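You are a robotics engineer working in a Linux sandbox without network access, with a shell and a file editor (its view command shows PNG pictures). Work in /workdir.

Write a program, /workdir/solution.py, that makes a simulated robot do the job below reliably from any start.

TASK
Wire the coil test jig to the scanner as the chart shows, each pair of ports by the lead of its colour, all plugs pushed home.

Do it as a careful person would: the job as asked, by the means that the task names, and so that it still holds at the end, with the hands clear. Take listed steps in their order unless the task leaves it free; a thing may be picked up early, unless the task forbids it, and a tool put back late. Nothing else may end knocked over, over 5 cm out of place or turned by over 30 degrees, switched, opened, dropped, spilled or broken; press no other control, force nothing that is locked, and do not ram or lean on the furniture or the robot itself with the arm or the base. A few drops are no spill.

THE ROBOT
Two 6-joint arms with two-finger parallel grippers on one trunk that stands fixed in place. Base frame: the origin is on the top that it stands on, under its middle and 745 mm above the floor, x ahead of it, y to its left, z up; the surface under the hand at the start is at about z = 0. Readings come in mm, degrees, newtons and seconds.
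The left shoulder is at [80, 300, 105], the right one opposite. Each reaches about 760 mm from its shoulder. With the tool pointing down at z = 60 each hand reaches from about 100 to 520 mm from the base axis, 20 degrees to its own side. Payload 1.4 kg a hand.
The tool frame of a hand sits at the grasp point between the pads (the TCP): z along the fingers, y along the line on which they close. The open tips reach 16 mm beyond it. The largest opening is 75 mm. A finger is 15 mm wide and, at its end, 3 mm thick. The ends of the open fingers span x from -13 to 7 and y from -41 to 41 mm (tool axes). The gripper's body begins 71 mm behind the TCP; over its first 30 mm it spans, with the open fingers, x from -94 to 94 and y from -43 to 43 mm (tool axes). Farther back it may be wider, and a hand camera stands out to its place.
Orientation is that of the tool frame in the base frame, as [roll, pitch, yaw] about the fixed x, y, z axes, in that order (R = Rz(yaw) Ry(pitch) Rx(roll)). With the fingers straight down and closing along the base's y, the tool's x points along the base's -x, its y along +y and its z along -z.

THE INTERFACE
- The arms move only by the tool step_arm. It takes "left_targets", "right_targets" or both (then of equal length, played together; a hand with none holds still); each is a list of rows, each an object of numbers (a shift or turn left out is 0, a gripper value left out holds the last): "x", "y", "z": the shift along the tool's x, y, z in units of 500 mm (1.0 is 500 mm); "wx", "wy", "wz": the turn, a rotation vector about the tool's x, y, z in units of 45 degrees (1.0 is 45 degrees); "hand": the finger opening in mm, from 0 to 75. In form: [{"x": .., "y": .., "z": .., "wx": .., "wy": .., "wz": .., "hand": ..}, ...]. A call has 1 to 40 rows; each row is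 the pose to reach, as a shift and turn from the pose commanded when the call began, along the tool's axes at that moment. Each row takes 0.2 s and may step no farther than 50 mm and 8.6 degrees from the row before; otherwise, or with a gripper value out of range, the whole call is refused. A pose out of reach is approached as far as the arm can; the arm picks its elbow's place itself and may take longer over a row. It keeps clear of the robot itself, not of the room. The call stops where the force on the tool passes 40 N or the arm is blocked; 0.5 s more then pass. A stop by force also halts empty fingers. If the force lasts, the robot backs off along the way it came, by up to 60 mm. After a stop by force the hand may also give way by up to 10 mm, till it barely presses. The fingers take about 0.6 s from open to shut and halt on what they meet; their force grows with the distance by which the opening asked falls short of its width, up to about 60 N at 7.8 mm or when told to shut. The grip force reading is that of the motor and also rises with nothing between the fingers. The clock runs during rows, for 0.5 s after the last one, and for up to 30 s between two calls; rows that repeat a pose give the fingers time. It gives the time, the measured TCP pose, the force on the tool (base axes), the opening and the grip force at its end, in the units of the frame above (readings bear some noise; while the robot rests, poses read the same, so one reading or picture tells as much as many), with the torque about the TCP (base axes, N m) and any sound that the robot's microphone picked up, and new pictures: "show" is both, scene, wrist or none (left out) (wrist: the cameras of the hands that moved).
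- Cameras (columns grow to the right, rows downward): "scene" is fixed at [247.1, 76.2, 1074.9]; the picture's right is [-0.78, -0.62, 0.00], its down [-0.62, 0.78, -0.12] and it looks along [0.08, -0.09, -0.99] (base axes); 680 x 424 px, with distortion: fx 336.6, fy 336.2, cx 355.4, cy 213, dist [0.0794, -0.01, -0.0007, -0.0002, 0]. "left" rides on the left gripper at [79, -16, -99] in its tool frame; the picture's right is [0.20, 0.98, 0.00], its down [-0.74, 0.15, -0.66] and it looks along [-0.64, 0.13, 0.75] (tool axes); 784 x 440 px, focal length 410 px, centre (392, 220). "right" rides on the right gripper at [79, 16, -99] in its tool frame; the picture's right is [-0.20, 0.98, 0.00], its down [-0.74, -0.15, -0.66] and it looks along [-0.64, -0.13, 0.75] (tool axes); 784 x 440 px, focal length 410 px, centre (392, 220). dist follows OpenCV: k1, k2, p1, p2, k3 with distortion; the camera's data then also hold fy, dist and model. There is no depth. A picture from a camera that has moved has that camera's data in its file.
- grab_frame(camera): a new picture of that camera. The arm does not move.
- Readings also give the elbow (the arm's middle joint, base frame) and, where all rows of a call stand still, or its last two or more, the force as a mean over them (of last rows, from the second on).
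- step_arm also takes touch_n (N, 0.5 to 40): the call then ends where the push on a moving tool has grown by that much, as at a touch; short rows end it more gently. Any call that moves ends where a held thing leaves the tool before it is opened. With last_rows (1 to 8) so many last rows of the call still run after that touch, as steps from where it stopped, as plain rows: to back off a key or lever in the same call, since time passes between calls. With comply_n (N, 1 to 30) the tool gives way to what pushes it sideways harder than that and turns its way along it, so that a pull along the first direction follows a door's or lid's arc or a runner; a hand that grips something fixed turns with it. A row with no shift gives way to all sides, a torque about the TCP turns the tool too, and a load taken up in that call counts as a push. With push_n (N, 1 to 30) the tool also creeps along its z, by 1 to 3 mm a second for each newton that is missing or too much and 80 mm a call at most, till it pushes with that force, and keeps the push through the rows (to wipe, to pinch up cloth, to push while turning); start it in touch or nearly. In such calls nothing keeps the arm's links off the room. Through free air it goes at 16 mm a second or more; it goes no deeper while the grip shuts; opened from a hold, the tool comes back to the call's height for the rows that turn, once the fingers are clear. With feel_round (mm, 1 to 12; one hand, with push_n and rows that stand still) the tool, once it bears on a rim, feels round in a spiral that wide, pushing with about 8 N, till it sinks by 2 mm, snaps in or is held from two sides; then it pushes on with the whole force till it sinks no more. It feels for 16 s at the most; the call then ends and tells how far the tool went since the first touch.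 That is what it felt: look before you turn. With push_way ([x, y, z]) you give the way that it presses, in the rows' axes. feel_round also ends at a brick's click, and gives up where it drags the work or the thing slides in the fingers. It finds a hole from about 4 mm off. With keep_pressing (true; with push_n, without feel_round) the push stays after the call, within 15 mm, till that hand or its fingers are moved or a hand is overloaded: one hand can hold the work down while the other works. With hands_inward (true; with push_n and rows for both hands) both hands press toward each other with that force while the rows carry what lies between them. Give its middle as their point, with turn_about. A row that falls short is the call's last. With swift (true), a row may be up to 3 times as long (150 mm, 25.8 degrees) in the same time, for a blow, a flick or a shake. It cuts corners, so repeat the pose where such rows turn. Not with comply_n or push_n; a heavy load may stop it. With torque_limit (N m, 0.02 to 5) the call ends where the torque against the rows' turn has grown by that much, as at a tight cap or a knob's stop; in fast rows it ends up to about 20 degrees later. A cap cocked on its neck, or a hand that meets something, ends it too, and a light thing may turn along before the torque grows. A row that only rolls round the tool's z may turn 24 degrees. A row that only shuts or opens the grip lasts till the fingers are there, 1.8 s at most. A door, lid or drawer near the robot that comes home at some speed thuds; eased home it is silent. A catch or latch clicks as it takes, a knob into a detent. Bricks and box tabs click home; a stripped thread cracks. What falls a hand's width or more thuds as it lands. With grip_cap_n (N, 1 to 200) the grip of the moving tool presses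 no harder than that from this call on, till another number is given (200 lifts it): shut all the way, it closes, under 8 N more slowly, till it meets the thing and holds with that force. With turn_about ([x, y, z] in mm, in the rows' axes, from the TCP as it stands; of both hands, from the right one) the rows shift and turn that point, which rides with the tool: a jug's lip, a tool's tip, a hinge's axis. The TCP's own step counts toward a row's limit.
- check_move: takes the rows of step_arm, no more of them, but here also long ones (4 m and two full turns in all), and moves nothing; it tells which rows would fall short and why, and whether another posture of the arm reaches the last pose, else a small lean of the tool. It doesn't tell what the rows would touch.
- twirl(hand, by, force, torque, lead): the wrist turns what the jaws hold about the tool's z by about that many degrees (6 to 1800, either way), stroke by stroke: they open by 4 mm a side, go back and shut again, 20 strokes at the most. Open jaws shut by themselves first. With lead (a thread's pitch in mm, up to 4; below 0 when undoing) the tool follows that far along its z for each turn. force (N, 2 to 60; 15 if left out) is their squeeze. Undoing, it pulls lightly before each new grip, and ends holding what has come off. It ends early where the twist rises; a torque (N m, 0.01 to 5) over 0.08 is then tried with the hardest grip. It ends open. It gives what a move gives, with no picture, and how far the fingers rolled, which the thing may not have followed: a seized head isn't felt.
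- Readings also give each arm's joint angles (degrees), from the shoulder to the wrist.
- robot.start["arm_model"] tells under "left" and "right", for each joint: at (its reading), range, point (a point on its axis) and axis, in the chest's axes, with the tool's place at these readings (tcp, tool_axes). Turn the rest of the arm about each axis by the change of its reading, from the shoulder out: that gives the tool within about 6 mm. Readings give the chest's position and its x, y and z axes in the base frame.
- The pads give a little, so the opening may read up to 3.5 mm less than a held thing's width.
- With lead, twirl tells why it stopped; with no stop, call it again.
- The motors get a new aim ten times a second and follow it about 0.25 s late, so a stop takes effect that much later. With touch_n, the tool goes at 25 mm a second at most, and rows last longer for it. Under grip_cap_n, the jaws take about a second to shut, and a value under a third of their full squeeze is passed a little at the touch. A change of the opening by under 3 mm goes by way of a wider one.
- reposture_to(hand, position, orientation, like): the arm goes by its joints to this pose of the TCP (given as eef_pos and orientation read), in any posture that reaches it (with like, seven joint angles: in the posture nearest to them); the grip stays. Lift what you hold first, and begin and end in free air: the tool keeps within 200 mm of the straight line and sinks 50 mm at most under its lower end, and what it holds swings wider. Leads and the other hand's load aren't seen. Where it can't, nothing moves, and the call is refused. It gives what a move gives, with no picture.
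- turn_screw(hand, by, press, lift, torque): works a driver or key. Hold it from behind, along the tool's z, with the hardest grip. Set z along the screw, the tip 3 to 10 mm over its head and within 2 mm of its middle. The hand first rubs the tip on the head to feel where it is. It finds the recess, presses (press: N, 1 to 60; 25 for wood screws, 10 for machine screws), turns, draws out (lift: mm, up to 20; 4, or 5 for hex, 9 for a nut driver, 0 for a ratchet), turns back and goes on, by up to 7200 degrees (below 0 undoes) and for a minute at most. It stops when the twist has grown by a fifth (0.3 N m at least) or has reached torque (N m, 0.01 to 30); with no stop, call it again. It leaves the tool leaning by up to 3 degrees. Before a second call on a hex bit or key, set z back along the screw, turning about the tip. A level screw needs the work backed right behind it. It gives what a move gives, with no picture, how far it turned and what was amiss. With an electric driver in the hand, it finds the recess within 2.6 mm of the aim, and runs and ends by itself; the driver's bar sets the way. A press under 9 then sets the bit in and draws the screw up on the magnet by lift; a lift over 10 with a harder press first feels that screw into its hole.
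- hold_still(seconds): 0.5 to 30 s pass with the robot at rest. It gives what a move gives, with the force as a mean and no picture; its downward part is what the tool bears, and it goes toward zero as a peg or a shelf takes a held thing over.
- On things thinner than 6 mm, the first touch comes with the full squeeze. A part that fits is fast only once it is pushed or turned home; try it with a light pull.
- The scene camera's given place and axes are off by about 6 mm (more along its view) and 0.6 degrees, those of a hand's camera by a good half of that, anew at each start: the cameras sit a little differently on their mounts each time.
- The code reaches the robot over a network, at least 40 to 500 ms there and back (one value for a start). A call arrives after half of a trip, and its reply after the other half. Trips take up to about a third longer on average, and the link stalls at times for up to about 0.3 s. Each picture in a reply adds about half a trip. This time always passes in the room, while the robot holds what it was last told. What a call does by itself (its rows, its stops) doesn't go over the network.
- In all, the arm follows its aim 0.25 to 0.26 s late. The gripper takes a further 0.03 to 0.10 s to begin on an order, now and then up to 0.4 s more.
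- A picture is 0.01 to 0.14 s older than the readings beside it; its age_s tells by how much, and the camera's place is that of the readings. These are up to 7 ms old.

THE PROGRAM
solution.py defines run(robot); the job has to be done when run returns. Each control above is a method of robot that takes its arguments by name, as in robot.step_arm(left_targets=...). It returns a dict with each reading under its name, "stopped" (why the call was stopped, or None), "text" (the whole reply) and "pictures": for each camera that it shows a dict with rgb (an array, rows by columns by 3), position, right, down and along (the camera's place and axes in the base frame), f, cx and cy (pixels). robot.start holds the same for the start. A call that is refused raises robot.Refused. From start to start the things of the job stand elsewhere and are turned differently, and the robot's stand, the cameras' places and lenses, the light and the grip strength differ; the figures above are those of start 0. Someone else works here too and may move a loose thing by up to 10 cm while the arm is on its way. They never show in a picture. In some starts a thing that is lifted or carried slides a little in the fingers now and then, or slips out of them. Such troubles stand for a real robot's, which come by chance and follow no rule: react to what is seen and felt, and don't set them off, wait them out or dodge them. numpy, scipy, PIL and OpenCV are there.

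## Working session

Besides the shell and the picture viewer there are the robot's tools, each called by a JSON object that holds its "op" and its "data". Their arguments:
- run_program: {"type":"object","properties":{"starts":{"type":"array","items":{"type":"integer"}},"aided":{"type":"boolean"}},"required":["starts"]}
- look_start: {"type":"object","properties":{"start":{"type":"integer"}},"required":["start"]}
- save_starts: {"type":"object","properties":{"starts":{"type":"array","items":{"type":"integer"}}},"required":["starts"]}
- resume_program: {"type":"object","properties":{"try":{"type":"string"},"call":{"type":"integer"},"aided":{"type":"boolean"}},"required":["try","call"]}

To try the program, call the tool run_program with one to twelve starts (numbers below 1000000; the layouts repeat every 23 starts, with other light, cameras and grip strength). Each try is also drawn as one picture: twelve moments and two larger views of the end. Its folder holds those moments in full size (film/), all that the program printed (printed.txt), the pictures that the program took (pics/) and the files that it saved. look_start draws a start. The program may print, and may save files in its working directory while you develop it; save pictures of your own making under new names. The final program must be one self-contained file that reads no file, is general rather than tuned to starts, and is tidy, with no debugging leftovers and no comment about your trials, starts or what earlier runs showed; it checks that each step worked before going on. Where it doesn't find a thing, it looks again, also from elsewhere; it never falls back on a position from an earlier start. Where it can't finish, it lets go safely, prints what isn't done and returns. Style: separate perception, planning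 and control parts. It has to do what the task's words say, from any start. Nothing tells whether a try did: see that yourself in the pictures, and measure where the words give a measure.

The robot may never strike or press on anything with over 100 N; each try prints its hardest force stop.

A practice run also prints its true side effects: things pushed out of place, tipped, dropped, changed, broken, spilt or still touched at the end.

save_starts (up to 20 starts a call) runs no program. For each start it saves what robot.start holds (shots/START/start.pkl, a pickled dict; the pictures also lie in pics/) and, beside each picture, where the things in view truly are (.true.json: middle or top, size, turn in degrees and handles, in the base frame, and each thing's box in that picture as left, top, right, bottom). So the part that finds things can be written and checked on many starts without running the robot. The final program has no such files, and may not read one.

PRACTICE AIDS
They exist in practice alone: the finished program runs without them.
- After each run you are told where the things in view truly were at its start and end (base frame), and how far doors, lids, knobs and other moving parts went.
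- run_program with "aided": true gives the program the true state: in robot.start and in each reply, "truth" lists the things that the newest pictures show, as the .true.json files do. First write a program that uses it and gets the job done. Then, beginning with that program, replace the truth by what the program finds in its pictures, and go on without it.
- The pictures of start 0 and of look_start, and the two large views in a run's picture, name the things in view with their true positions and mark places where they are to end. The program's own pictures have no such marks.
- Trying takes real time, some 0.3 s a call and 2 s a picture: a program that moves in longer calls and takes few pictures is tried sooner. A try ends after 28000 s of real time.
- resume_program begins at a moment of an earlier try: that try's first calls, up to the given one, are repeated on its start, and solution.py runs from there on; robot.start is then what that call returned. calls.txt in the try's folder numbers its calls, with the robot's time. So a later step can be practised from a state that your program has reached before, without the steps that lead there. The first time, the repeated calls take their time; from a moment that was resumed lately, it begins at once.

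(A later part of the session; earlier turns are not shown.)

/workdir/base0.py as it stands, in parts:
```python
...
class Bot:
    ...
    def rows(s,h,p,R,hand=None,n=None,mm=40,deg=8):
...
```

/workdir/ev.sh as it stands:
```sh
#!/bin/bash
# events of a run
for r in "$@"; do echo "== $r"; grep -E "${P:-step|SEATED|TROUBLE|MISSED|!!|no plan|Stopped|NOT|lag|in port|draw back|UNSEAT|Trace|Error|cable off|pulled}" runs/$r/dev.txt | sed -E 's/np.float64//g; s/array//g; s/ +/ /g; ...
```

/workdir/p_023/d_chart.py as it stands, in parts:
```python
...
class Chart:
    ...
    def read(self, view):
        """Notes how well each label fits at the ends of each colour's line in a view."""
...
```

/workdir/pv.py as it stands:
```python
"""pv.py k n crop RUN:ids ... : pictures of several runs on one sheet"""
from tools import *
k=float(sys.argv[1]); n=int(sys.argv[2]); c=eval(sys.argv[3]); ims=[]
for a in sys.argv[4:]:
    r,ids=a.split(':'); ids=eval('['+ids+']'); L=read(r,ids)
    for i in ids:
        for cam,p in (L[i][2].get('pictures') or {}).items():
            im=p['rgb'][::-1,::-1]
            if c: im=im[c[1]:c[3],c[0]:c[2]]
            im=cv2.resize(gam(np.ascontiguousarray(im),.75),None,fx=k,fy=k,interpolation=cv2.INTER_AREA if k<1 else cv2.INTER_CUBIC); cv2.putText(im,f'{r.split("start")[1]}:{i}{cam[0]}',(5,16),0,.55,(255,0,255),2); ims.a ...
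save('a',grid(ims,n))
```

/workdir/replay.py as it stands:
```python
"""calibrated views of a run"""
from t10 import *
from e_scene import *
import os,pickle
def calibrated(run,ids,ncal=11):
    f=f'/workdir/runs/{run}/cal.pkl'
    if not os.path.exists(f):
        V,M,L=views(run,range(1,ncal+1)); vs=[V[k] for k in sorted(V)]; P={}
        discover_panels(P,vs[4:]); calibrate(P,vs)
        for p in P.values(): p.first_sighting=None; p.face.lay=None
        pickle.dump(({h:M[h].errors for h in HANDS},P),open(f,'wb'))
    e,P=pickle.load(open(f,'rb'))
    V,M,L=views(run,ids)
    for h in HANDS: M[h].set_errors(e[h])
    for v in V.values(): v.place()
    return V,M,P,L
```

```bash
cd /workdir; ./ev.sh 024_start16 024_start1
```

```text
== 024_start16
 59.2 #15 r black [345.7 -48.2 5.9] 51.8 scanner crowd 0.00
 152.6 #63 r SEATED black scanner
 177.0 #79 l SEATED black jig
 188.0 #82 l green [395.5 104.3 5.6] -87.1 jig crowd 0.00
 282.4 #130 l SEATED green jig
 302.9 #145 r SEATED green scanner
 313.6 #148 r yellow [426.6 -156.1 5.9] 89.8 ('PULL', ([429., -265.]), ([-113., -99.])) crowd 1.84
 319.9 #149 r cable off by 3.0
 333.1 #157 r pulled, opening 1.4
 348.6 #162 r yellow [349. -248.9 6.1] 75.7 ('PULL', ([336., -317.]), ([-53., -73.])) crowd 1.68
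 355.3 #163 r cable off by 0.0
 365.8 #169 r pulled, opening 2.4
 382.0 #174 r yellow [283.5 -319.7 6.] 85.6 ('PULL', ([284., -359.]), ([-89., -16.])) crowd 1.68
 388.4 #175 r cable off by -1.0
 399.3 #181 r pulled, opening 3.4
 415.6 #186 r yellow [207.1 -335.4 6.1] 86.7 (([200., -80.]), 75) crowd 0.21
 449.6 #203 r yellow [201.1 -81.8 6.1] 87.7 scanner crowd 0.05
 529.9 #244 r SEATED yellow scanner
 553.3 #260 l SEATED yellow jig
 563.5 #263 l purple [319. 150.1 5.7] -90.0 jig crowd 0.08
 641.2 #302 l MISSED [0. 0.] False
 662.0 #321 l SEATED purple jig
 692.1 #339 r SEATED purple scanner
 702.5 #342 l blue [205.5 43.4 5.9] -118.3 jig crowd 0.01
 809.5 #395 l SEATED blue jig
 838.3 #415 r SEATED blue scanner
 848.2 #418 l orange [253. 237.8 5.9] -93.2 ('PULL', ([241., 331.]), ([-11., 89.])) crowd 1.66
 855.5 #419 l cable off by -11.0
 866.0 #425 l pulled, opening 3.4
 884.9 #430 l TROUBLE not there orange [252.7 324.8 5.9]
 900.7 #434 r red [304.9 28.3 6.3] 70.9 ('PULL', ([262., -91.]), ([-51., -141.])) crowd 2.13
 903.7 #435 r cable off by -2.0
 915.9 #442 r pulled, opening 1.7
 931.0 #448 r red [258.2 -107.4 5.7] 84.7 scanner crowd 0.04
 1040.3 #502 r SEATED red scanner
 1065.4 #518 l SEATED red jig
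 1077.7 #522 l orange [241.6 329.9 6.1] -88.1 ('PULL', ([228., 404.]), ([-78., 45.])) crowd 1.66
 1084.1 #523 l cable off by -11.0
 1094.6 #529 l pulled, opening 1.4
 1110.6 #534 l orange [214.9 387.1 5.6] -61.8 (([280., 200.]), -50) crowd 0.01
 1146.1 #550 l orange [280.3 199.8 5.5] -53.7 jig crowd 0.01
 1253.2 #605 l SEATED orange jig
 1270.7 #615 r MISSED [0. 0.] False
 1287.2 #630 r SEATED orange scanner
== 024_start1
 61.8 #15 r yellow [371.1 -217.4 6.1] 107.9 scanner crowd 0.01
 158.9 #62 r SEATED yellow scanner
 175.0 #72 l MISSED [0. 0.] False
 191.0 #84 l SEATED yellow jig
 202.1 #87 r black [288.6 -169.2 6.] 81.4 scanner crowd 0.10
 211.5 #91 r draw back
 304.5 #134 r SEATED black scanner
 323.8 #145 l MISSED [0. 0.] False
 335.6 #154 l MISSED [0.5 -1.] False
 356.8 #170 l SEATED black jig
 367.9 #173 r red [273.7 -176.5 5.7] 72.3 scanner crowd 0.00
 453.8 #213 r SEATED red scanner
 470.3 #223 l MISSED [0. 0.] False
 480.4 #231 l MISSED [0.5 1.] False
 492.6 #240 l MISSED [0. 3.] False
 508.6 #252 l SEATED red jig
 520.3 #255 l orange [238.8 26.8 6.1] -97.9 jig crowd 0.02
 607.6 #297 l SEATED orange jig
 631.3 #310 r MISSED [0. 0.] False
 646.6 #322 r MISSED [-1. 0.5] False
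 658.9 #332 r MISSED [-0.5 1.] False
 672.8 #343 r MISSED [-0.5 1.] False
 685.6 #354 r MISSED [-0.5 1.] False
 703.8 #368 r SEATED orange scanner
 715.2 #371 l purple [356.9 74.8 5.7] -51.3 jig crowd 0.05
 718.7 #372 l TROUBLE the plug is not under the fingers
 729.2 #375 l purple [281.9 59. 6.] -98.4 jig crowd 0.29
 738.9 #379 l draw back
 835.3 #424 l SEATED purple jig
 865.2 #441 r SEATED purple scanner
 879.7 #445 l blue [180.4 -52.3 5.9] -63.4 jig crowd 0.05
 988.6 #498 l SEATED blue jig
 1018.7 #515 r SEATED blue scanner
 1026.0 #517 l no plan green [385.1 -30.1 6.]
 1033.2 #519 l green [383.2 -29.5 5.7] -107.5 ('PULL', ([410., 215.]), ([10., 89.])) crowd 2.58
 1041.8 #520 l TROUBLE the cable is not under the fingers
 1052.0 #522 l no plan green [385.4 -30.1 6.]
 1059.3 #524 l green [384.1 -28.6 5.9] -108.0 crowd 2.64
 1059.3 #524 l TROUBLE the plug cannot be gripped where it lies
 1065.9 #526 l no plan green [383.8 -29.1 6.]
 1073.2 #528 l green [383.3 -29.2 5.8] -107.1 ('PULL', ([410., 216.]), ([10., 89.])) crowd 2.58
 1082.0 #529 l TROUBLE the cable is not under the fingers
 1092.2 #531 l no plan green [384.6 -29.7 6.]
 1099.5 #533 l green [383.5 -30. 5.9] -106.8 crowd 2.78
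 1099.5 #533 l TROUBLE the plug cannot be gripped where it lies
 1106.0 #535 l no plan green [385.4 -29.7 6.]
 1113.3 #537 l green [383.6 -29.1 5.8] -107.2 crowd 2.67
 1113.3 #537 l TROUBLE the plug cannot be gripped where it lies
 1119.8 #539 l no plan green [385.5 -30.7 6.]
 1127.2 #541 l green [383.2 -29.7 5.8] -107.2 crowd 3.02
 1127.2 #541 l TROUBLE the plug cannot be gripped where it lies
 1133.8 #543 l no plan green [385.5 -30.4 5.9]
 1141.1 #545 l green [383.5 -30.7 5.7] -107.6 crowd 2.84
 1141.1 #545 l TROUBLE the plug cannot be gripped where it lies
 1147.5 #547 l no plan green [385.4 -29.8 6.]
 1154.9 #549 l green [383.3 -30.3 5.7] -106.9 crowd 2.69
 1154.9 #549 l TROUBLE the plug cannot be gripped where it lies
 1161.3 #551 l no plan green [385.9 -29.6 6.]
 1168.6 #553 l green [383.7 -29.6 5.8] -107.1 crowd 3.01
 1168.6 #553 l TROUBLE the plug cannot be gripped where it lies
 1175.4 #555 l no plan green [385.3 -30. 5.9]
 1182.8 #557 l green [383.9 -29.8 5.8] -107.6 crowd 2.56
 1182.8 #557 l TROUBLE the plug cannot be gripped where it lies
 1189.1 #559 l no plan green [385.7 -29.5 6.]
 1196.3 #561 l green [382.6 -30.7 5.7] -107.4 crowd 2.70
 1196.3 #561 l TROUBLE the plug cannot be gripped where it lies
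 1202.7 #563 l no plan green [385.8 -30. 6.]
 1210.0 #565 l green [382.9 -30.3 5.8] -107.4 crowd 2.67
 1210.0 #565 l TROUBLE the plug cannot be gripped where it lies
 1216.5 #567 l no plan green [384.8 -29.4 6.]
 1224.0 #569 l green [383.1 -30.1 5.8] -106.4 crowd 2.98
 1224.0 #569 l TROUBLE the plug cannot be gripped where it lies
 1230.5 #571 l no plan green [384.7 -29.9 6.]
 1237.8 #573 l green [384. -29.3 5.7] -106.6 crowd 3.11
 1237.8 #573 l TROUBLE the plug cannot be gripped where it lies
 1244.2 #575 l no plan green [385.3 -31.1 6.]
 1251.5 #577 l green [383.5 -30.1 5.8] -106.8 crowd 2.83
 1251.5 #577 l TROUBLE the plug cannot be gripped where it lies
 1258.0 #579 l no plan green [385.3 -30.5 5.9]
 1265.2 #581 l green [383.1 -30.1 5.8] -107.5 crowd 2.63
 1265.2 #581 l TROUBLE the plug cannot be gripped where it lies
 1271.6 #583 l no plan green [385.4 -30.3 6.]
 1279.0 #585 l green [383.6 -29.7 5.7] -107.3 crowd 2.78
 1279.0 #585 l TROUBLE the plug cannot be gripped where it lies
 1285.5 #587 l no plan green [386.1 -28.9 5.9]
 1292.8 #589 l green [383.4 -29.7 5.8] -107.6 crowd 2.78
 1292.8 #589 l TROUBLE the plug cannot be gripped where it lies
 1299.1 #591 l no plan green [384.9 -30.6 6.]
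 1306.4 #593 l green [383.8 -29.5 5.8] -107.2 crowd 2.81
 1306.4 #593 l TROUBLE the plug cannot be gripped where it lies
```

```bash
cd /workdir; ./ev.sh 024_start3 024_start12
```

```text
== 024_start3
 59.1 #15 r red [373.2 -54.3 5.7] 81.4 scanner crowd 3.54
 149.3 #61 r SEATED red scanner
 168.0 #72 l MISSED [0. 0.] False
 186.4 #87 l SEATED red jig
 197.4 #90 r yellow [367.5 -143.5 6.3] 64.5 scanner crowd 0.05
 293.2 #139 r SEATED yellow scanner
 318.3 #157 l SEATED yellow jig
 329.3 #160 l green [368.3 23.9 5.4] -90.3 jig crowd 0.03
 412.2 #202 l SEATED green jig
 414.7 #203 r in port: the plug sits askew in the fingers
 415.8 #204 r TROUBLE the plug does not go home
 442.8 #213 r green [334.6 -200.7 5.4] 3.5 scanner crowd 0.07
 478.9 #236 r SEATED green scanner
 489.6 #239 l purple [328.7 107.1 5.7] -72.2 jig crowd 0.01
 501.9 #245 l draw back
 598.2 #295 l SEATED purple jig
 618.4 #306 r MISSED [0. 0.] False
 639.6 #325 r SEATED purple scanner
 652.9 #329 l blue [255.2 -2.6 5.8] -86.4 jig crowd 0.01
 663.3 #334 l draw back
 760.4 #385 l SEATED blue jig
 770.0 #388 r in port: the plug sits askew in the fingers
 771.1 #389 r TROUBLE the plug does not go home
 809.1 #400 r blue [347.6 -53.5 5.5] -58.2 ('PULL', ([325., -21.]), ([-129., 76.])) crowd 1.01
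 816.5 #401 r cable off by -5.0
 lag 29 [5.6 -6. 0.2] True
 828.4 #408 r pulled, opening 1.5
 831.7 #410 r TROUBLE something holds the hand back
 844.3 #414 l blue [311.5 -24.9 5.6] -51.3 scanner crowd 1.51
 880.6 #436 l SEATED blue scanner
 891.7 #439 r black [208.6 -128.9 6.] 134.5 ('PULL', ([288., -217.]), ([60., -67.])) crowd 1.66
 899.5 #440 r cable off by 0.0
 910.4 #446 r pulled, opening 2.2
 928.5 #451 r TROUBLE not there black [340.4 -277.2 6.4]
 942.5 #454 r TROUBLE not there black [293.2 -207. 6.5]
 953.5 #457 r black [284.4 -188.3 6.] 120.5 ('PULL', ([315., -239.]), ([46., -77.])) crowd 1.64
 960.6 #458 r cable off by -1.0
 971.7 #464 r pulled, opening 2.4
 989.9 #470 r black [333.7 -271.4 5.9] 115.9 (([220., -120.]), 75) crowd 1.58
 !! [('right hand out of reach, approached as far as the arm can', 'row 3 (row 3: joint 6 at its end (1 is at the shoulder); 
 1026.7 #489 r black [222.8 -110.2 6.] 74.0 scanner crowd 0.00
 1091.6 #517 r in port: the scanner is not in sight
 1093.5 #518 r TROUBLE the plug does not go home
 1131.4 #532 r black [352. -288.6 5.3] -19.2 scanner crowd 0.0
 1217.3 #571 r in port: the scanner is not in sight
 1219.2 #572 r TROUBLE the plug does not go home
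 1256.8 #586 r black [356.7 -241.8 5.5] -7.9 scanner crowd 0.00
 1350.2 #627 r in port: the scanner is not in sight
 1352.2 #628 r TROUBLE the plug does not go home
== 024_start12
 58.1 #15 r yellow [366.6 -79.6 5.8] 54.4 scanner crowd 0.00
 150.0 #62 r SEATED yellow scanner
 171.4 #78 l SEATED yellow jig
 185.5 #82 r red [373. 106.1 5.3] 78.2 scanner crowd 0.00
 263.7 #124 r SEATED red scanner
 283.5 #139 l SEATED red jig
 294.1 #142 l green [373.3 239.4 5.5] -89.9 jig crowd 0.04
 385.4 #188 l SEATED green jig
 409.5 #205 r SEATED green scanner
 419.5 #208 l purple [318.9 250.9 5.8] -89.7 jig crowd 0.08
 428.0 #212 l draw back
 506.1 #248 l MISSED [0. 0.] False
 520.5 #261 l SEATED purple jig
 527.2 #263 r in port: the plug sits askew in the fingers
 528.3 #264 r TROUBLE the plug does not go home
 564.1 #275 r purple [357.6 -60.1 7.4] -3.3 scanner crowd 0.0
 587.4 #289 r MISSED [0. 0.] False
 !! stopped in row 2 (right hand): the force on the tool passed its limit at 40 N (the readings are from after the stop)
 604.9 #306 r TROUBLE a move was stopped: stopped in row 2 (right hand): the force on the tool passed its limit at 40 N (the 
 !! stopped in row 14 (right hand): the held thing left the tool
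 610.2 #309 r TROUBLE outer a move was stopped: stopped in row 14 (right hand): the held thing left the tool
 621.9 #313 r black [230.6 56.9 5.6] 113.8 scanner crowd 0.61
 706.9 #349 r in port: the scanner is not in sight
 708.8 #350 r TROUBLE the plug does not go home
 753.8 #366 l black [316.6 198.8 5.9] 42.4 jig crowd 0.00
 849.9 #413 l SEATED black jig
 !! [('right hand out of reach, approached as far as the arm can', "row 7 (row 7: the arm would meet the robot's body; short 
 !! [('right hand out of reach, approached as far as the arm can', "row 1 (row 1: the arm would meet the robot's body; short 
 859.4 #418 r TROUBLE a move fell short
 882.3 #426 r black [291.4 -157.6 6.1] 40.0 scanner crowd 0.09
 !! [('right hand out of reach, approached as far as the arm can', "row 1 (row 1: the arm would meet the robot's body; short 
 !! [('right hand out of reach, approached as far as the arm can', "row 1 (row 1: the arm would meet the robot's body; short 
 900.4 #437 r TROUBLE a move fell short
 921.5 #446 r black [293.4 -161.4 6.2] 31.1 scanner crowd 0.00
 !! [('right hand out of reach, approached as far as the arm can', "row 2 (row 2: the arm would meet the robot's body; short 
 !! [('right hand out of reach, approached as far as the arm can', "row 1 (row 1: the arm would meet the robot's body; short 
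 939.4 #457 r TROUBLE a move fell short
 960.5 #466 r black [293.6 -164. 5.7] 34.2 ('PULL', ([247., -172.]), ([-91., 78.])) crowd 0.00
 965.2 #467 r cable off by 2.0
 977.1 #474 r pulled, opening 1.7
 991.7 #479 r black [208. -109. 5.8] 17.0 scanner crowd 0.0
 !! [('right hand out of reach, approached as far as the arm can', "row 2 (row 2: the arm would meet the robot's body; short 
 !! [('right hand out of reach, approached as far as the arm can', "row 1 (row 1: the arm would meet the robot's body; short 
 1011.2 #491 r TROUBLE a move fell short
 1035.2 #501 r black [210.7 -110.4 6.] 19.9 scanner crowd 6.13
 !! [('right hand out of reach, approached as far as the arm can', "row 2 (row 2: the arm would meet the robot's body; short 
 !! [('right hand out of reach, approached as far as the arm can', "row 1 (row 1: the arm would meet the robot's body; short 
 1054.8 #513 r TROUBLE a move fell short
 1079.1 #523 r black [206.9 -111.3 5.8] 16.7 ('PULL', ([172., -26.]), ([-45., 111.])) crowd 0.0
 1082.6 #524 r cable off by 5.0
 1094.1 #531 r pulled, opening 0.9
 1106.9 #536 l orange [286.9 253. 5.8] -90.3 jig crowd 0.04
 1194.0 #578 l MISSED [0. 0.] False
 1205.8 #589 l MISSED [0.5 0.5] False
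 1215.8 #598 l MISSED [0. 1.] False
 1232.2 #612 l SEATED orange jig
 1247.4 #623 r MISSED [0. 0.] False
 1263.8 #637 r SEATED orange scanner
 1291.2 #643 r black [133.9 -30. 5.8] -6.3 (([200., -40.]), 30) crowd 0.00
```

View /workdir/runs/024_start16/film.png

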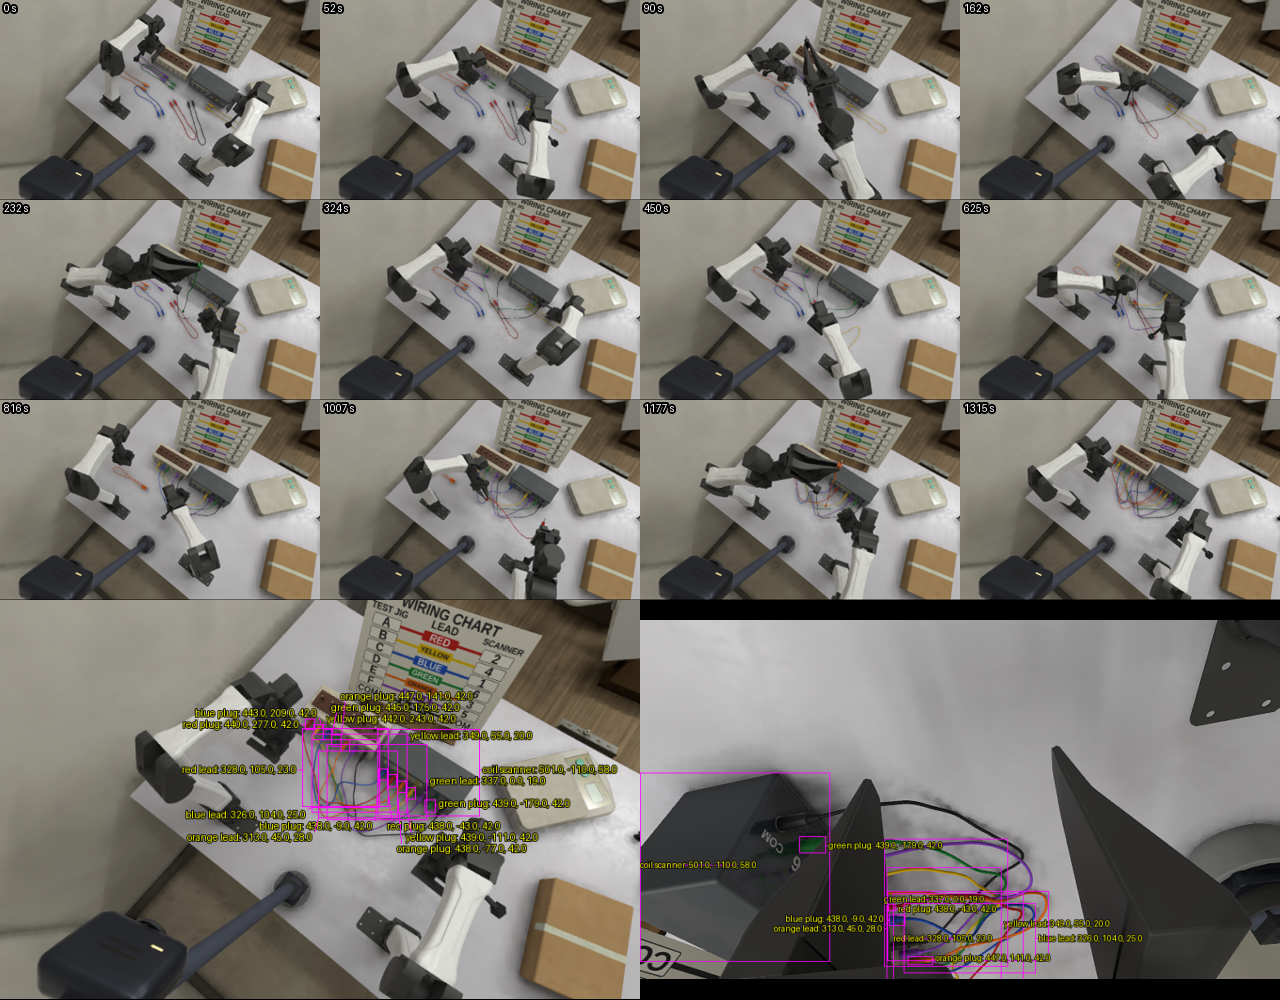

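```bash
cd /workdir; export OMP_NUM_THREADS=1; awk '$1>=520 && $1<=625' runs/024_start12/dev.txt | cut -c1-170; grep -n "!!" runs/024_start12/dev.txt | head -4 | cut -c1-600
```

```text
  520.5 #261 l SEATED purple jig
  527.2 #263 r   held [ 0.2 -0.4  4.2] [ 0.  -5.4 -0.9] share 0.4 w 11.0
  527.2 #263 r panel [-1.9  0.4 -1.1] [-0.5  0.1 -0.2]
  527.2 #263 r in port: the plug sits askew in the fingers
  528.3 #264 r TROUBLE the plug does not go home
  545.0 #271 l loose ora(286,254,-90;0.93)(258,255,-91;0.93) blu(222,163,-66;0.93)(248,176,-65;0.91) pur(359,-44,10;0.91) bla(257,64,112;0.88)(231,53,111;0.87) missing []
  553.8 #273 l inspect [([363.0, -60.0, 7.0], -3, 0.95)]
  564.1 #275 r inspect [([358.0, -60.0, 7.0], -3, 0.98)]
  564.1 #275 r step right purple [357.6 -60.1   7.4] -3.3 scanner None None crowd 0.0 [-13.    0.    9.4]
  567.6 #276 r track [-5.3 -0.2  8.8] share 0.9 miss [ 4.9  1.9 13.6]
  569.8 #277 r track [-0.6 -0.5  0.2] share 0.9 miss [-2.2  0.4  0.3]
  571.4 #278 r gripped 11.0
  573.4 #279 r   held [ 0.2 -1.   5.4] [ 0.  -9.8 -1.7] share 0.4 w 11.0
  576.1 #280 r   held [ 1.  -0.2 -0.2] [ 0.  -0.4 -0.2] share 0.4 w 11.0
  576.1 #280 r panel [-0.1 -0.4 -0.2] [ 0.   0.1 -0.1]
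  578.9 #281 r   held [-0.   0.2  0.2] [-0.  -0.3  0.3] share 0.4 w 11.0
  578.9 #281 r line 32 tip [-31.6   1.9   6.4] lean [0.5 1.4 0.7] found
  580.5 #282 r   held [ 0.3 -0.2 -0.3] [-0.   0.2 -0.1] share 0.4 w 11.0
  580.5 #282 r line 15 tip [-13.8  -1.2   3.4] lean [ 0.9 -2.3  0.1] found
  582.2 #283 r line 5 tip [-7.5  0.7 -0.5] lean [ 0.8 -2.9  0.7] found
  583.2 #284 r   push -1.5 0 0 [-4.  -2.5 -2.5] F [-4.  -3.  -0.2] lean [ 0.8 -2.4  0.7] 11.0 
  584.0 #285 r   push -1.5 0 0 [-0.5  1.5  0.7] F [-3.  -3.1 -2. ] lean [ 1.2 -2.8  0.9] 11.0 
  584.8 #286 r   push 1 0 0 [ 0.2  1.4 -0.4] F [-3.  -3.5 -1.2] lean [ 1.2 -2.6  0.9] 11.0 
  585.7 #287 r   push 3.5 0 0 [ 0.4  1.4 -0.8] F [-5.3 -3.4 -1.2] lean [ 1.3 -2.3  1. ] 11.0 
  586.5 #288 r   push 6.5 1.5 0 [ 0.8  1.3 -0.8] F [-6.4 -3.1 -0.7] lean [ 1.3 -2.   1.3] 11.0 
  587.4 #289 r   push 9.5 3 0 [ 1.4  1.3 -0.7] F [-9.  -2.9  0. ] lean [ 1.  -1.8  1.5] 11.0 
  587.4 #289 r MISSED [0. 0.] False
  588.8 #290 r   held [0.1 0.2 0.1] [ 0.  -0.1  0.2] share 0.4 w 11.0
  588.8 #290 r line 13 tip [-12.7  -1.    1.5] lean [-0.5  0.2  0. ] found
  590.5 #291 r line 5 tip [-6.2  1.6  2.2] lean [1.5 0.4 0.7] found
  592.1 #292 r line 5 tip [-6.1  1.5  2.3] lean [1.3 0.4 1.1] found
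  593.1 #293 r   push -1.5 0 0 [-3.  -2.7  1.7] F [-3.1 -2.6 -1.1] lean [1.5 0.7 0.9] 11.0 
  594.0 #294 r   push -1.5 0 0 [-1.3 -1.   2.6] F [-4.5 -3.3 -1.2] lean [1.8 0.7 1. ] 11.0 
  594.8 #295 r   push 1 0 0 [-0.1 -0.4  0.3] F [-3.5 -2.4 -1.2] lean [1.6 1.  1.1] 11.0 
  595.7 #296 r   push 3.5 0 0 [ 1.3 -0.4 -0.3] F [-3.1 -3.2 -1.4] lean [1.5 1.1 1.1] 11.0 
  596.5 #297 r   push 6.5 1.5 0 [ 4.6 -0.8 -0.9] F [-4.4 -3.1 -1.7] lean [1.3 1.  1.2] 11.0 
  597.4 #298 r   push 9.5 3 0 [ 6.5 -1.1 -0.8] F [-7.  -2.9 -2.3] lean [1.2 1.  1.2] 11.0 
  598.4 #299 r   push 9.5 4.0 0 [ 8.4 -0.8 -0.8] F [-5.6 -3.4 -1.1] lean [1.  0.8 1. ] 11.0 
  599.3 #300 r   push 11.4 6.5 0 [13.  -1.  -0.7] F [-8.8 -4.3 -2. ] lean [0.5 0.2 0.5] 11.0 
  600.1 #301 r   push 16.0 9.0 0 [15.4 -1.2 -0.3] F [-13.2  -4.6  -1.2] lean [0.3 0.2 0.3] 11.0 
  601.0 #302 r   push 18.4 9.0 0 [15.9 -1.4 -0.4] F [-14.   -4.6  -1. ] lean [0.2 0.4 0.2] 11.0 
  601.8 #303 r   push 18.9 11.5 0 [17.2 -1.7 -0.2] F [-14.8  -3.4  -1.2] lean [0.2 0.3 0.1] 11.0 
  602.6 #304 r   push 20.2 11.5 0 [20.8 -1.7 -0.3] F [-16.3  -3.4  -1.2] lean [ 0.3  0.1 -0.2] 11.0 snap
  604.9 #306 r TROUBLE a move was stopped: stopped in row 2 (right hand): the force on the tool passed its limit at 40 N (the readings are from after the stop); the comma
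  610.2 #309 r TROUBLE outer a move was stopped: stopped in row 14 (right hand): the held thing left the tool; the commanded pose is now the measured one
  614.9 #311 l loose ora(258,255,-91;0.93)(286,254,-90;0.93) blu(249,175,-66;0.94)(223,163,-65;0.94) bla(231,56,114;0.80)(258,65,110;0.79) missing []
  621.9 #313 r inspect [([231.0, 57.0, 6.0], 114, 0.85), ([257.0, 68.0, 6.0], 112, 0.73), ([344.0, 66.0, 6.0], -114, 0.65), ([379.0, 141.0, 6.0], 63, 0.56)]
  621.9 #313 r step right black [230.6  56.9   5.6] 113.8 scanner None None crowd 0.61796165 [-13.    0.    9.4]
  625.0 #314 r track [ 9.2  1.  -0.6] share 0.8 miss [-11.8   2.3  24. ]
266:   !! stopped in row 2 (right hand): the force on the tool passed its limit at 40 N (the readings are from after the stop); the commanded pose is now the measured one []
268:   !! stopped in row 14 (right hand): the held thing left the tool; the commanded pose is now the measured one []
333:   !! None [('right hand out of reach, approached as far as the arm can', "row 7 (row 7: the arm would meet the robot's body; short by 8.0 mm and 2.0 degrees)")]
334:   !! None [('right hand out of reach, approached as far as the arm can', "row 1 (row 1: the arm would meet the robot's body; short by 9.0 mm and 3.0 degrees)")]
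```

```bash
cd /workdir; export OMP_NUM_THREADS=1; python evo.py 024_start12 '0:8' .66
```

```text
(no output)
```

View /workdir/v/a.png

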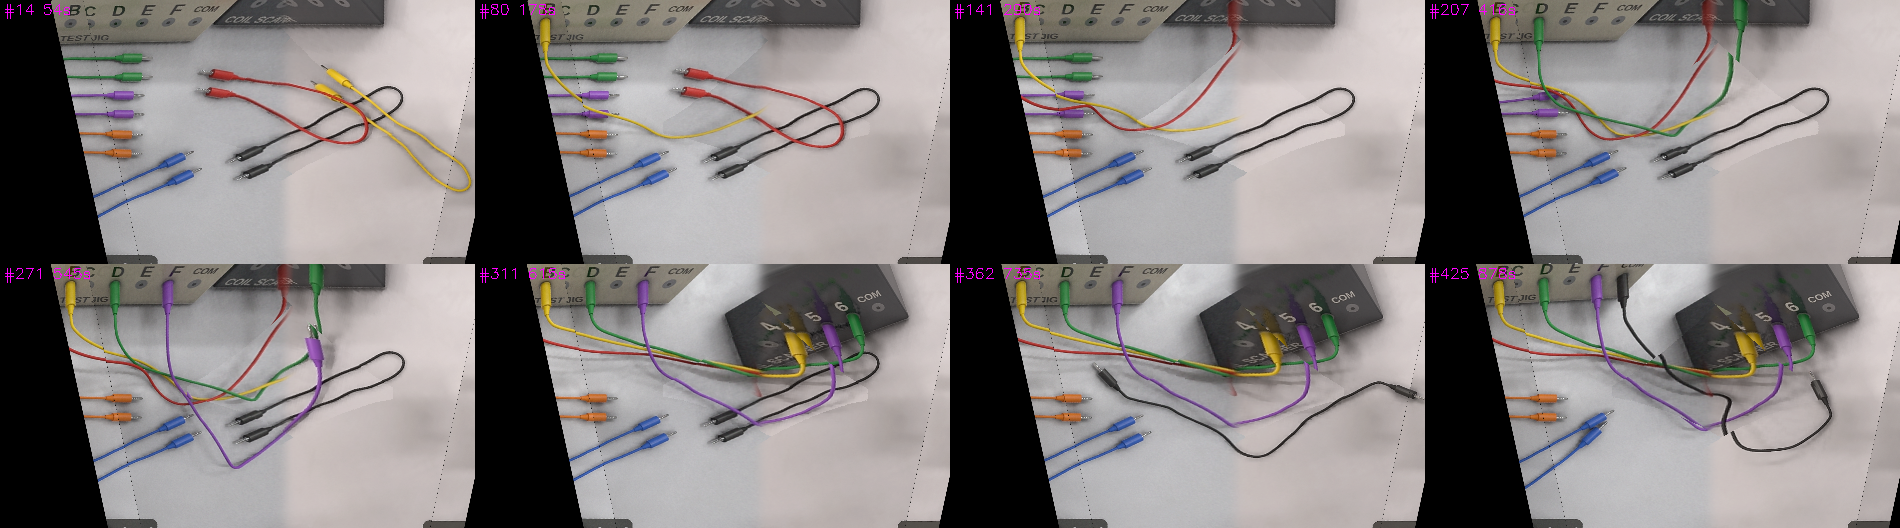

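```bash
cd /workdir; export OMP_NUM_THREADS=1; python - <<'EOF'
from dev import *
L=read('024_start12',[])
for i in range(302,312):
    n,k,r=L[i]; rows=k.get('right_targets',[])
    print(i,n,r.get('clock'),len(rows),[x.get('hand') for x in rows[-1:]],r.get('right_eef_pos'),r.get('right_grip_width'),r.get('right_grip_force'),r.get('right_contact_force'),r.get('stopped'),r.get('heard'))
    if i in (305,306): print(r['text'][:1500]); print([{a:round(b,3) for a,b in x.items()} for x in rows])
EOF
python pv.py .6 3 0 024_start12:277,279,283,292,310,311
```

```text
302 step_arm 601.0 1 [None] [416.5, -47.4, 54.8] 11.0 57.9 [-14.0, -4.6, -1.0] None None
303 step_arm 601.8 1 [None] [417.8, -47.6, 54.9] 11.0 58.5 [-14.8, -3.4, -1.2] None None
304 step_arm 602.6 1 [None] [421.4, -47.5, 54.7] 11.0 58.1 [-16.3, -3.4, -1.2] None snap
305 step_arm 603.5 5 [20.0] [427.4, -46.0, 58.2] 20.0 0.1 [0.8, 0.0, 1.0] stopped in row 2 (right hand): the force on the tool passed its limit at 40 N (the readings are from after the stop); the commanded pose is now the measured one None
clock: 603.5
left_eef_pos: [248.4, 394.6, 147.0]
left_orientation: [-177.7, 2.8, 112.9]
left_contact_force: [-0.4, -0.4, 0.6]
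left_torque: [0.01, 0.04, 0.0]
left_grip_width: 40.0
left_grip_force: 0.0
left_joint angles: [-17.1, -11.0, 0.0, 109.1, 83.9, 87.0, -84.3]
left_elbow: [31.0, 291.1, 363.9]
right_eef_pos: [427.4, -46.0, 58.2]
right_orientation: [177.1, 34.4, 178.4]
right_contact_force: [0.8, 0.0, 1.0]
right_torque: [0.01, 0.03, -0.04]
right_grip_width: 20.0
right_grip_force: 0.1
right_joint angles: [38.6, 21.4, 0.0, 97.6, 31.6, 109.0, 34.3]
right_elbow: [151.2, -227.1, 351.0]
right joints allow a turn about the tool's z of: [80.0, -160.0]
chest position: [-0.2, -0.0, 104.8]
chest axes: [[1.0, 0.0, 0.0], [0.0, 1.0, 0.0], [0.0, 0.0, 1.0]]
stops so far: 1, the hardest at 40 N
stopped in row 2 (right hand): the force on the tool passed its limit at 40 N (the readings are from after the stop); the commanded pose is now the measured one
[{'x': 0.07, 'y': -0.01, 'z': -0.022, 'wx': 0.006, 'wy': 0.156, 'wz': -0.063, 'hand': 20.0}, {'x': 0.14, 'y': -0.021, 'z': -0.044, 'wx': 0.011, 'wy': 0.313, 'wz': -0.126, 'hand': 20.0}, {'x': 0.14, 'y': -0.021, 'z': -0.044, 'wx': 0.011, 'wy': 0.313, 'wz': -0.126, 'hand': 20.0}, {'x': 0.14, 'y': -0.021, 'z': -0.044, 'wx': 0.011, 'wy': 0.313, 'wz': -0.126, 'hand': 20.0}, {'x': 0.14, 'y': -0.021, 'z': -0.044, 'wx': 0.011, 'wy': 0.313, 'wz': -0.126, 'hand': 20.0}]
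306 reposture_to 604.9 0 [] [426.7, -45.6, 58.0] 20.9 0.0 [-1.1, -0.8, -0.2] None None
clock: 604.9
left_eef_pos: [248.4, 394.6, 147.0]
left_orientation: [-177.7, 2.8, 112.9]
left_contact_force: [0.0, 0.1, 0.4]
left_torque: [0.04, 0.04, 0.02]
left_grip_width: 40.0
left_grip_force: 0.1
left_joint angles: [-17.1, -11.0, 0.0, 109.1, 83.9, 87.0, -84.3]
left_elbow: [31.0, 291.1, 363.9]
right_eef_pos: [426.7, -45.6, 58.0]
right_orientation: [177.1, 34.3, 178.5]
right_contact_force: [-1.1, -0.8, -0.2]
right_torque: [0.02, -0.01, 0.03]
right_grip_width: 20.9
right_grip_force: 0.0
right_joint angles: [38.7, 21.4, 0.0, 97.6, 31.7, 108.9, 34.3]
right_elbow: [151.2, -227.1, 351.0]
chest position: [-0.2, -0.0, 104.8]
chest axes: [[1.0, 0.0, 0.0], [0.0, 1.0, 0.0], [0.0, 0.0, 1.0]]
stops so far: 1, the hardest at 40 N
[]
307 step_arm 608.3 20 [0.0] [326.1, -180.5, 134.7] 0.0 44.5 [-0.5, -1.8, -1.5] stopped in row 14 (right hand): the held thing left the tool; the commanded pose is now the measured one None
308 reposture_to 609.3 0 [] [331.3, -175.6, 133.4] 0.0 44.7 [-1.7, -1.1, -0.3] None None
309 reposture_to 610.2 0 [] [329.8, -177.5, 133.7] 0.0 44.6 [1.0, 0.0, 0.4] None None
310 step_arm 612.6 9 [0.0] [268.6, -233.4, 156.6] 0.0 44.5 [-0.5, 0.0, -0.8] None None
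311 step_arm 614.9 7 [75.0] [274.2, -295.9, 152.3] 75.1 0.1 [1.1, 0.0, 0.6] None None
```

View /workdir/v/a.png

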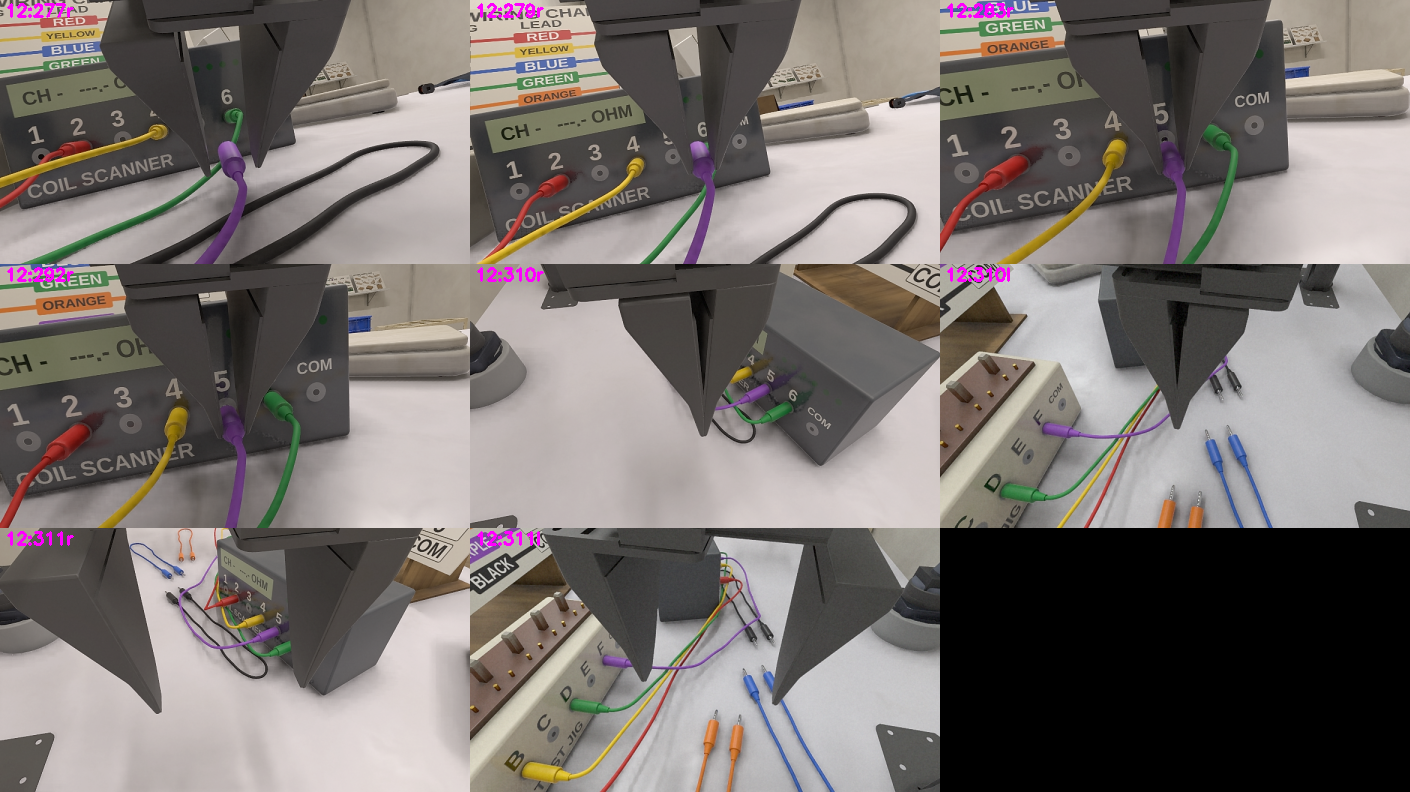

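```bash
cd /workdir; export OMP_NUM_THREADS=1; cat > catchstat.py <<'EOF'
import re,sys
for run in sys.argv[1:]:
    t=open(f'runs/{run}/dev.txt').read().split('\n'); print('==',run)
    for i,l in enumerate(t):
        if ' step ' in l: col=l.split()[5]
        if 'from above' in l:
            h=l.split()[2]; prev=[x for x in t[:i] if 'hanging' in x][-1]; n=0
            j=i-1
            while 'hanging' in t[j]: n+=1; j-=1
            f=lambda x:re.sub(r' +',' ',x[x.index('['):]).replace('[ ','[').replace(' ]',']')
            rest=t[i+1:]; g=next(k for k,x in enumerate(rest) if 'gripped' in x or 'TROUBLE' in x)
            end=next((k for k,x in enumerate(rest) if k>g and (f' {h} SEATED' in x or 'TROUBLE' in x)),len(rest))
            held=[x for x in rest[g:end] if f' {h}   held' in x]
            print(l.split()[1],h,col[:3],'n',n,f(prev)[:-10],'| ab',f(l).split('] ')[1]+']','| tries',g,'miss',f(rest[g-1]).split('miss')[-1],'w',rest[g].split()[-1],'| held',f(held[0]).split(' w ')[0] if held else '', '| missed',sum(f' {h} MISSED' in x for x in rest[g:end]), 'TROUBLE' if end<len(rest) and 'TROUBLE' in rest[end] else '')
EOF
python catchstat.py 024_start1 024_start3 024_start12 024_start16
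```

```text
== 024_start1
#41 l yel n 6 [-7.4 16.6 0.9] [0. 0.1 -10.] | ab [0.2 2.9 -9.2] | tries 3 miss  [0.5 -1.9 0.9] w 10.8 | held [-1.4 0.7 -0.3] [0. 1.1 1.2] share 0.5 | missed 1 
#112 l bla n 6 [-2.8 2.8 -0.9] [0. 0.3 -1.6] | ab [0. 0.7 -0.2] | tries 3 miss  [0.5 -1.7 1.4] w 10.8 | held  | missed 2 
#192 l red n 3 [-8. -8.2 -4.1] [0. 0.4 -1.1] | ab [0. 1.6 0.] | tries 3 miss  [0.1 -0.6 -0.3] w 10.8 | held [-1.6 0.4 0.7] [0. 0. 1.] share 0.5 | missed 3 
#274 r ora n 3 [-13.7 3. -10.1] [-0. 0.4 1.6] | ab [-0. 0.8 -0.5] | tries 3 miss  [0.9 0.2 1.1] w 10.8 | held [-1.3 -0.4 0.6] [-0. 0.2 -1.] share 0.6 | missed 5 
#400 r pur n 6 [-13.2 -4.8 -13.9] [0. 0.7 -1.3] | ab [0. 4.2 -1.2] | tries 3 miss  [0.2 1. 0.9] w 10.8 | held [-2.1 -0.6 1.2] [0. -0.5 -1.] share 0.5 | missed 0 
#476 r blu n 9 [-21.9 -3.8 -6.6] [-0. 0.4 1.4] | ab [-0. 0.6 -0.7] | tries 3 miss  [-0.3 0.4 -0.4] w 10.8 | held [-0.4 -0.5 1.5] [0. -1.7 -0.6] share 0.5 | missed 0 
== 024_start3
#40 l red n 6 [-11.3 10.7 -7.3] [0. 0.1 -0.4] | ab [0. 0.5 1.8] | tries 3 miss  [0.4 -1. -0.4] w 11.0 | held [-1.6 0.2 1.3] [-0. -0.6 0.1] share 0.4 | missed 1 
#115 l yel n 6 [-8.6 3.2 -8.2] [0. 0.3 -1.7] | ab [0. 1.3 0.3] | tries 3 miss  [0.6 -1.6 -0.] w 10.8 | held [-0.7 0.4 1.7] [-0. -1.5 0.8] share 0.5 | missed 0 
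#180 r gre n 3 [-0.3 4.8 -1.4] [0. -0.2 1.7] | ab [-0.1 8.3 -2.8] | tries 3 miss  [0.1 1.2 0.2] w 11.0 | held [-4.2 -0.4 7.8] [0. -8.2 -0.8] share 0.4 | missed 0 TROUBLE
#272 r pur n 9 [-8.5 -1.3 -6.1] [-0. 0.1 1.1] | ab [-0. 0.5 -0.2] | tries 3 miss  [-0.7 0.8 0.3] w 11.0 | held [-1.7 -0.4 1.4] [0. -1.1 -0.7] share 0.4 | missed 1 
#361 r blu n 9 [-14.6 -0.9 -6.9] [-0. 0.3 1.6] | ab [-0.1 3.7 -1.2] | tries 4 miss  [0.2 0.5 0.5] w 11.0 | held [-2.3 -0.4 2.4] [0. -1.9 -0.8] share 0.4 | missed 0 TROUBLE
#509 l bla n 3 [2.4 -1.3 -17.9] [-0. 0.7 1.2] | ab [-0. 3.4 1.3] | tries 3 miss  [0.7 0.1 0.5] w 11.0 | held  | missed 0 TROUBLE
#563 l bla n 9 [-5.7 5.2 -8.4] [-0. -0. -2.9] | ab [-0.1 -3. 1.1] | tries 3 miss  [-0.5 0.1 -0.8] w 11.0 | held  | missed 0 TROUBLE
#619 l bla n 9 [-8.9 5.2 -12.8] [0. 0.5 -6.4] | ab [0.1 2.8 -5.3] | tries 3 miss  [0.3 0.4 -0.5] w 11.0 | held  | missed 0 TROUBLE
== 024_start12
#40 l yel n 6 [-14.2 4.8 -8.9] [0. 0.3 -0.9] | ab [0. 1.7 1.1] | tries 3 miss  [0.5 0.1 1.6] w 11.0 | held [0. 0.5 0.2] [-0. -1.3 0.8] share 0.5 | missed 0 
#101 l red n 3 [-17.3 1.8 -0.3] [0. 0.4 -6.6] | ab [0.1 1.8 -4.9] | tries 3 miss  [-0. -1.3 -0.5] w 11.0 | held [2. 0.6 0.1] [0. -0.7 0.5] share 0.5 | missed 0 
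#166 r gre n 6 [-6.4 5.9 5.9] [-0. 0.3 0.8] | ab [0. -1.6 -0.5] | tries 3 miss  [0.6 1.4 -0.8] w 11.0 | held [-2.3 -0.6 0.9] [-0. 0.3 -0.8] share 0.4 | missed 0 
#233 r pur n 6 [-11.2 -4.5 -5.2] [-0. 0.1 1.] | ab [-0.1 6. -1.6] | tries 3 miss  [0.4 0.3 1.9] w 11.0 | held [0.2 -0.4 4.2] [0. -5.4 -0.9] share 0.4 | missed 0 TROUBLE
#340 l bla n 6 [-8.8 3.2 -9.3] [0. 0.5 -1.3] | ab [0. 1.7 0.8] | tries 3 miss  [0.1 -0.1 -0.2] w 11.0 | held  | missed 0 TROUBLE
#391 r bla n 6 [-9.3 -15.2 -11.6] [-0. 1.1 3.2] | ab [-0.4 16. 6.7] | tries 3 miss  [1.1 0.8 -0.1] w 10.7 | held  | missed 0 TROUBLE
#560 r ora n 6 [-10.9 -7.1 -7.3] [-0. 0.4 1.5] | ab [-0. 0.6 -1.] | tries 3 miss  [0.1 1. -0.7] w 10.7 | held [1.2 -0.4 0.4] [0. -0.8 -0.7] share 0.4 | missed 1 
== 024_start16
#40 l bla n 6 [-8.8 -2.1 -9.9] [0. 0.5 -2.4] | ab [-0. -0.3 0.] | tries 3 miss  [1.5 -0.6 0.7] w 10.9 | held  | missed 0 
#107 r gre n 6 [-4.7 1.2 -7.4] [-0. 0.3 0.6] | ab [0. -0.2 -0.] | tries 3 miss  [-0.7 1.8 0.3] w 10.9 | held [0.2 -0.8 1.] [0. -1.2 -0.6] share 0.4 | missed 0 
#222 l yel n 3 [-13.5 -2.2 -7.3] [0. 0.3 -14.] | ab [-0.1 -0.7 -11.1] | tries 3 miss  [-0.4 -1.7 -0.9] w 10.9 | held [-3.3 0.1 1.1] [-0. -0.9 0.3] share 0.5 | missed 0 
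#282 r pur n 3 [-10.5 3.7 -6.] [-0. 0.4 1.6] | ab [-0. 0.4 -0.4] | tries 3 miss  [0.4 1.2 1.3] w 10.9 | held [-0.6 -0.2 1.3] [0. -1.2 -0.5] share 0.6 | missed 0 
#373 r blu n 9 [-16.8 -7.4 -6.7] [-0. 0.5 6.5] | ab [-0.2 3.8 6.5] | tries 3 miss  [-0. 1.5 0.7] w 10.9 | held [-2. -0.3 0.9] [0. -0.5 -0.6] share 0.6 | missed 0 
#479 l red n 9 [-14.5 3.2 -7.] [0. 0.3 -1.4] | ab [0. 0.2 0.1] | tries 3 miss  [0.9 -0.8 0.3] w 10.9 | held [-2.4 0.2 0.9] [0. 0.1 0.5] share 0.6 | missed 0 
#581 r ora n 9 [-13.3 4.2 -7.9] [-0. 0.5 2.4] | ab [0. -0.5 -0.1] | tries 3 miss  [-1. 0.8 -0.1] w 10.9 | held [0.9 -0.6 0.9] [0. -1.2 -0.9] share 0.5 | missed 1 
```

```bash
cd /workdir; export OMP_NUM_THREADS=1; awk '$1>=1080 && $1<=1095' runs/024_start3/dev.txt | cut -c1-150;  awk '$1>=695 && $1<=710' runs/024_start12/dev.txt | cut -c1-150; python pv.py .6 3 0 024_start3:516,517,571 024_start12:348,349 024_start16:52
```

```text
 1086.0 #515 l spread True [-0.   0.1  1.1]
 1086.0 #515 r spread True [ 0.2  1.8 -3.8]
 1089.0 #516 r panel [0.  0.3 0.8] [0.1 0.2 0.1]
 1091.6 #517 r in port: the scanner is not in sight
 1093.5 #518 r TROUBLE the plug does not go home
  696.5 #346 l spread True [-1.4  1.8  1.3]
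  696.5 #346 r spread False [0. 0. 0.]
  702.9 #348 r panel [-88.8 -85.3   1.2] [ 0.1 -0.7 20.5]
  706.9 #349 r in port: the scanner is not in sight
  708.8 #350 r TROUBLE the plug does not go home
```

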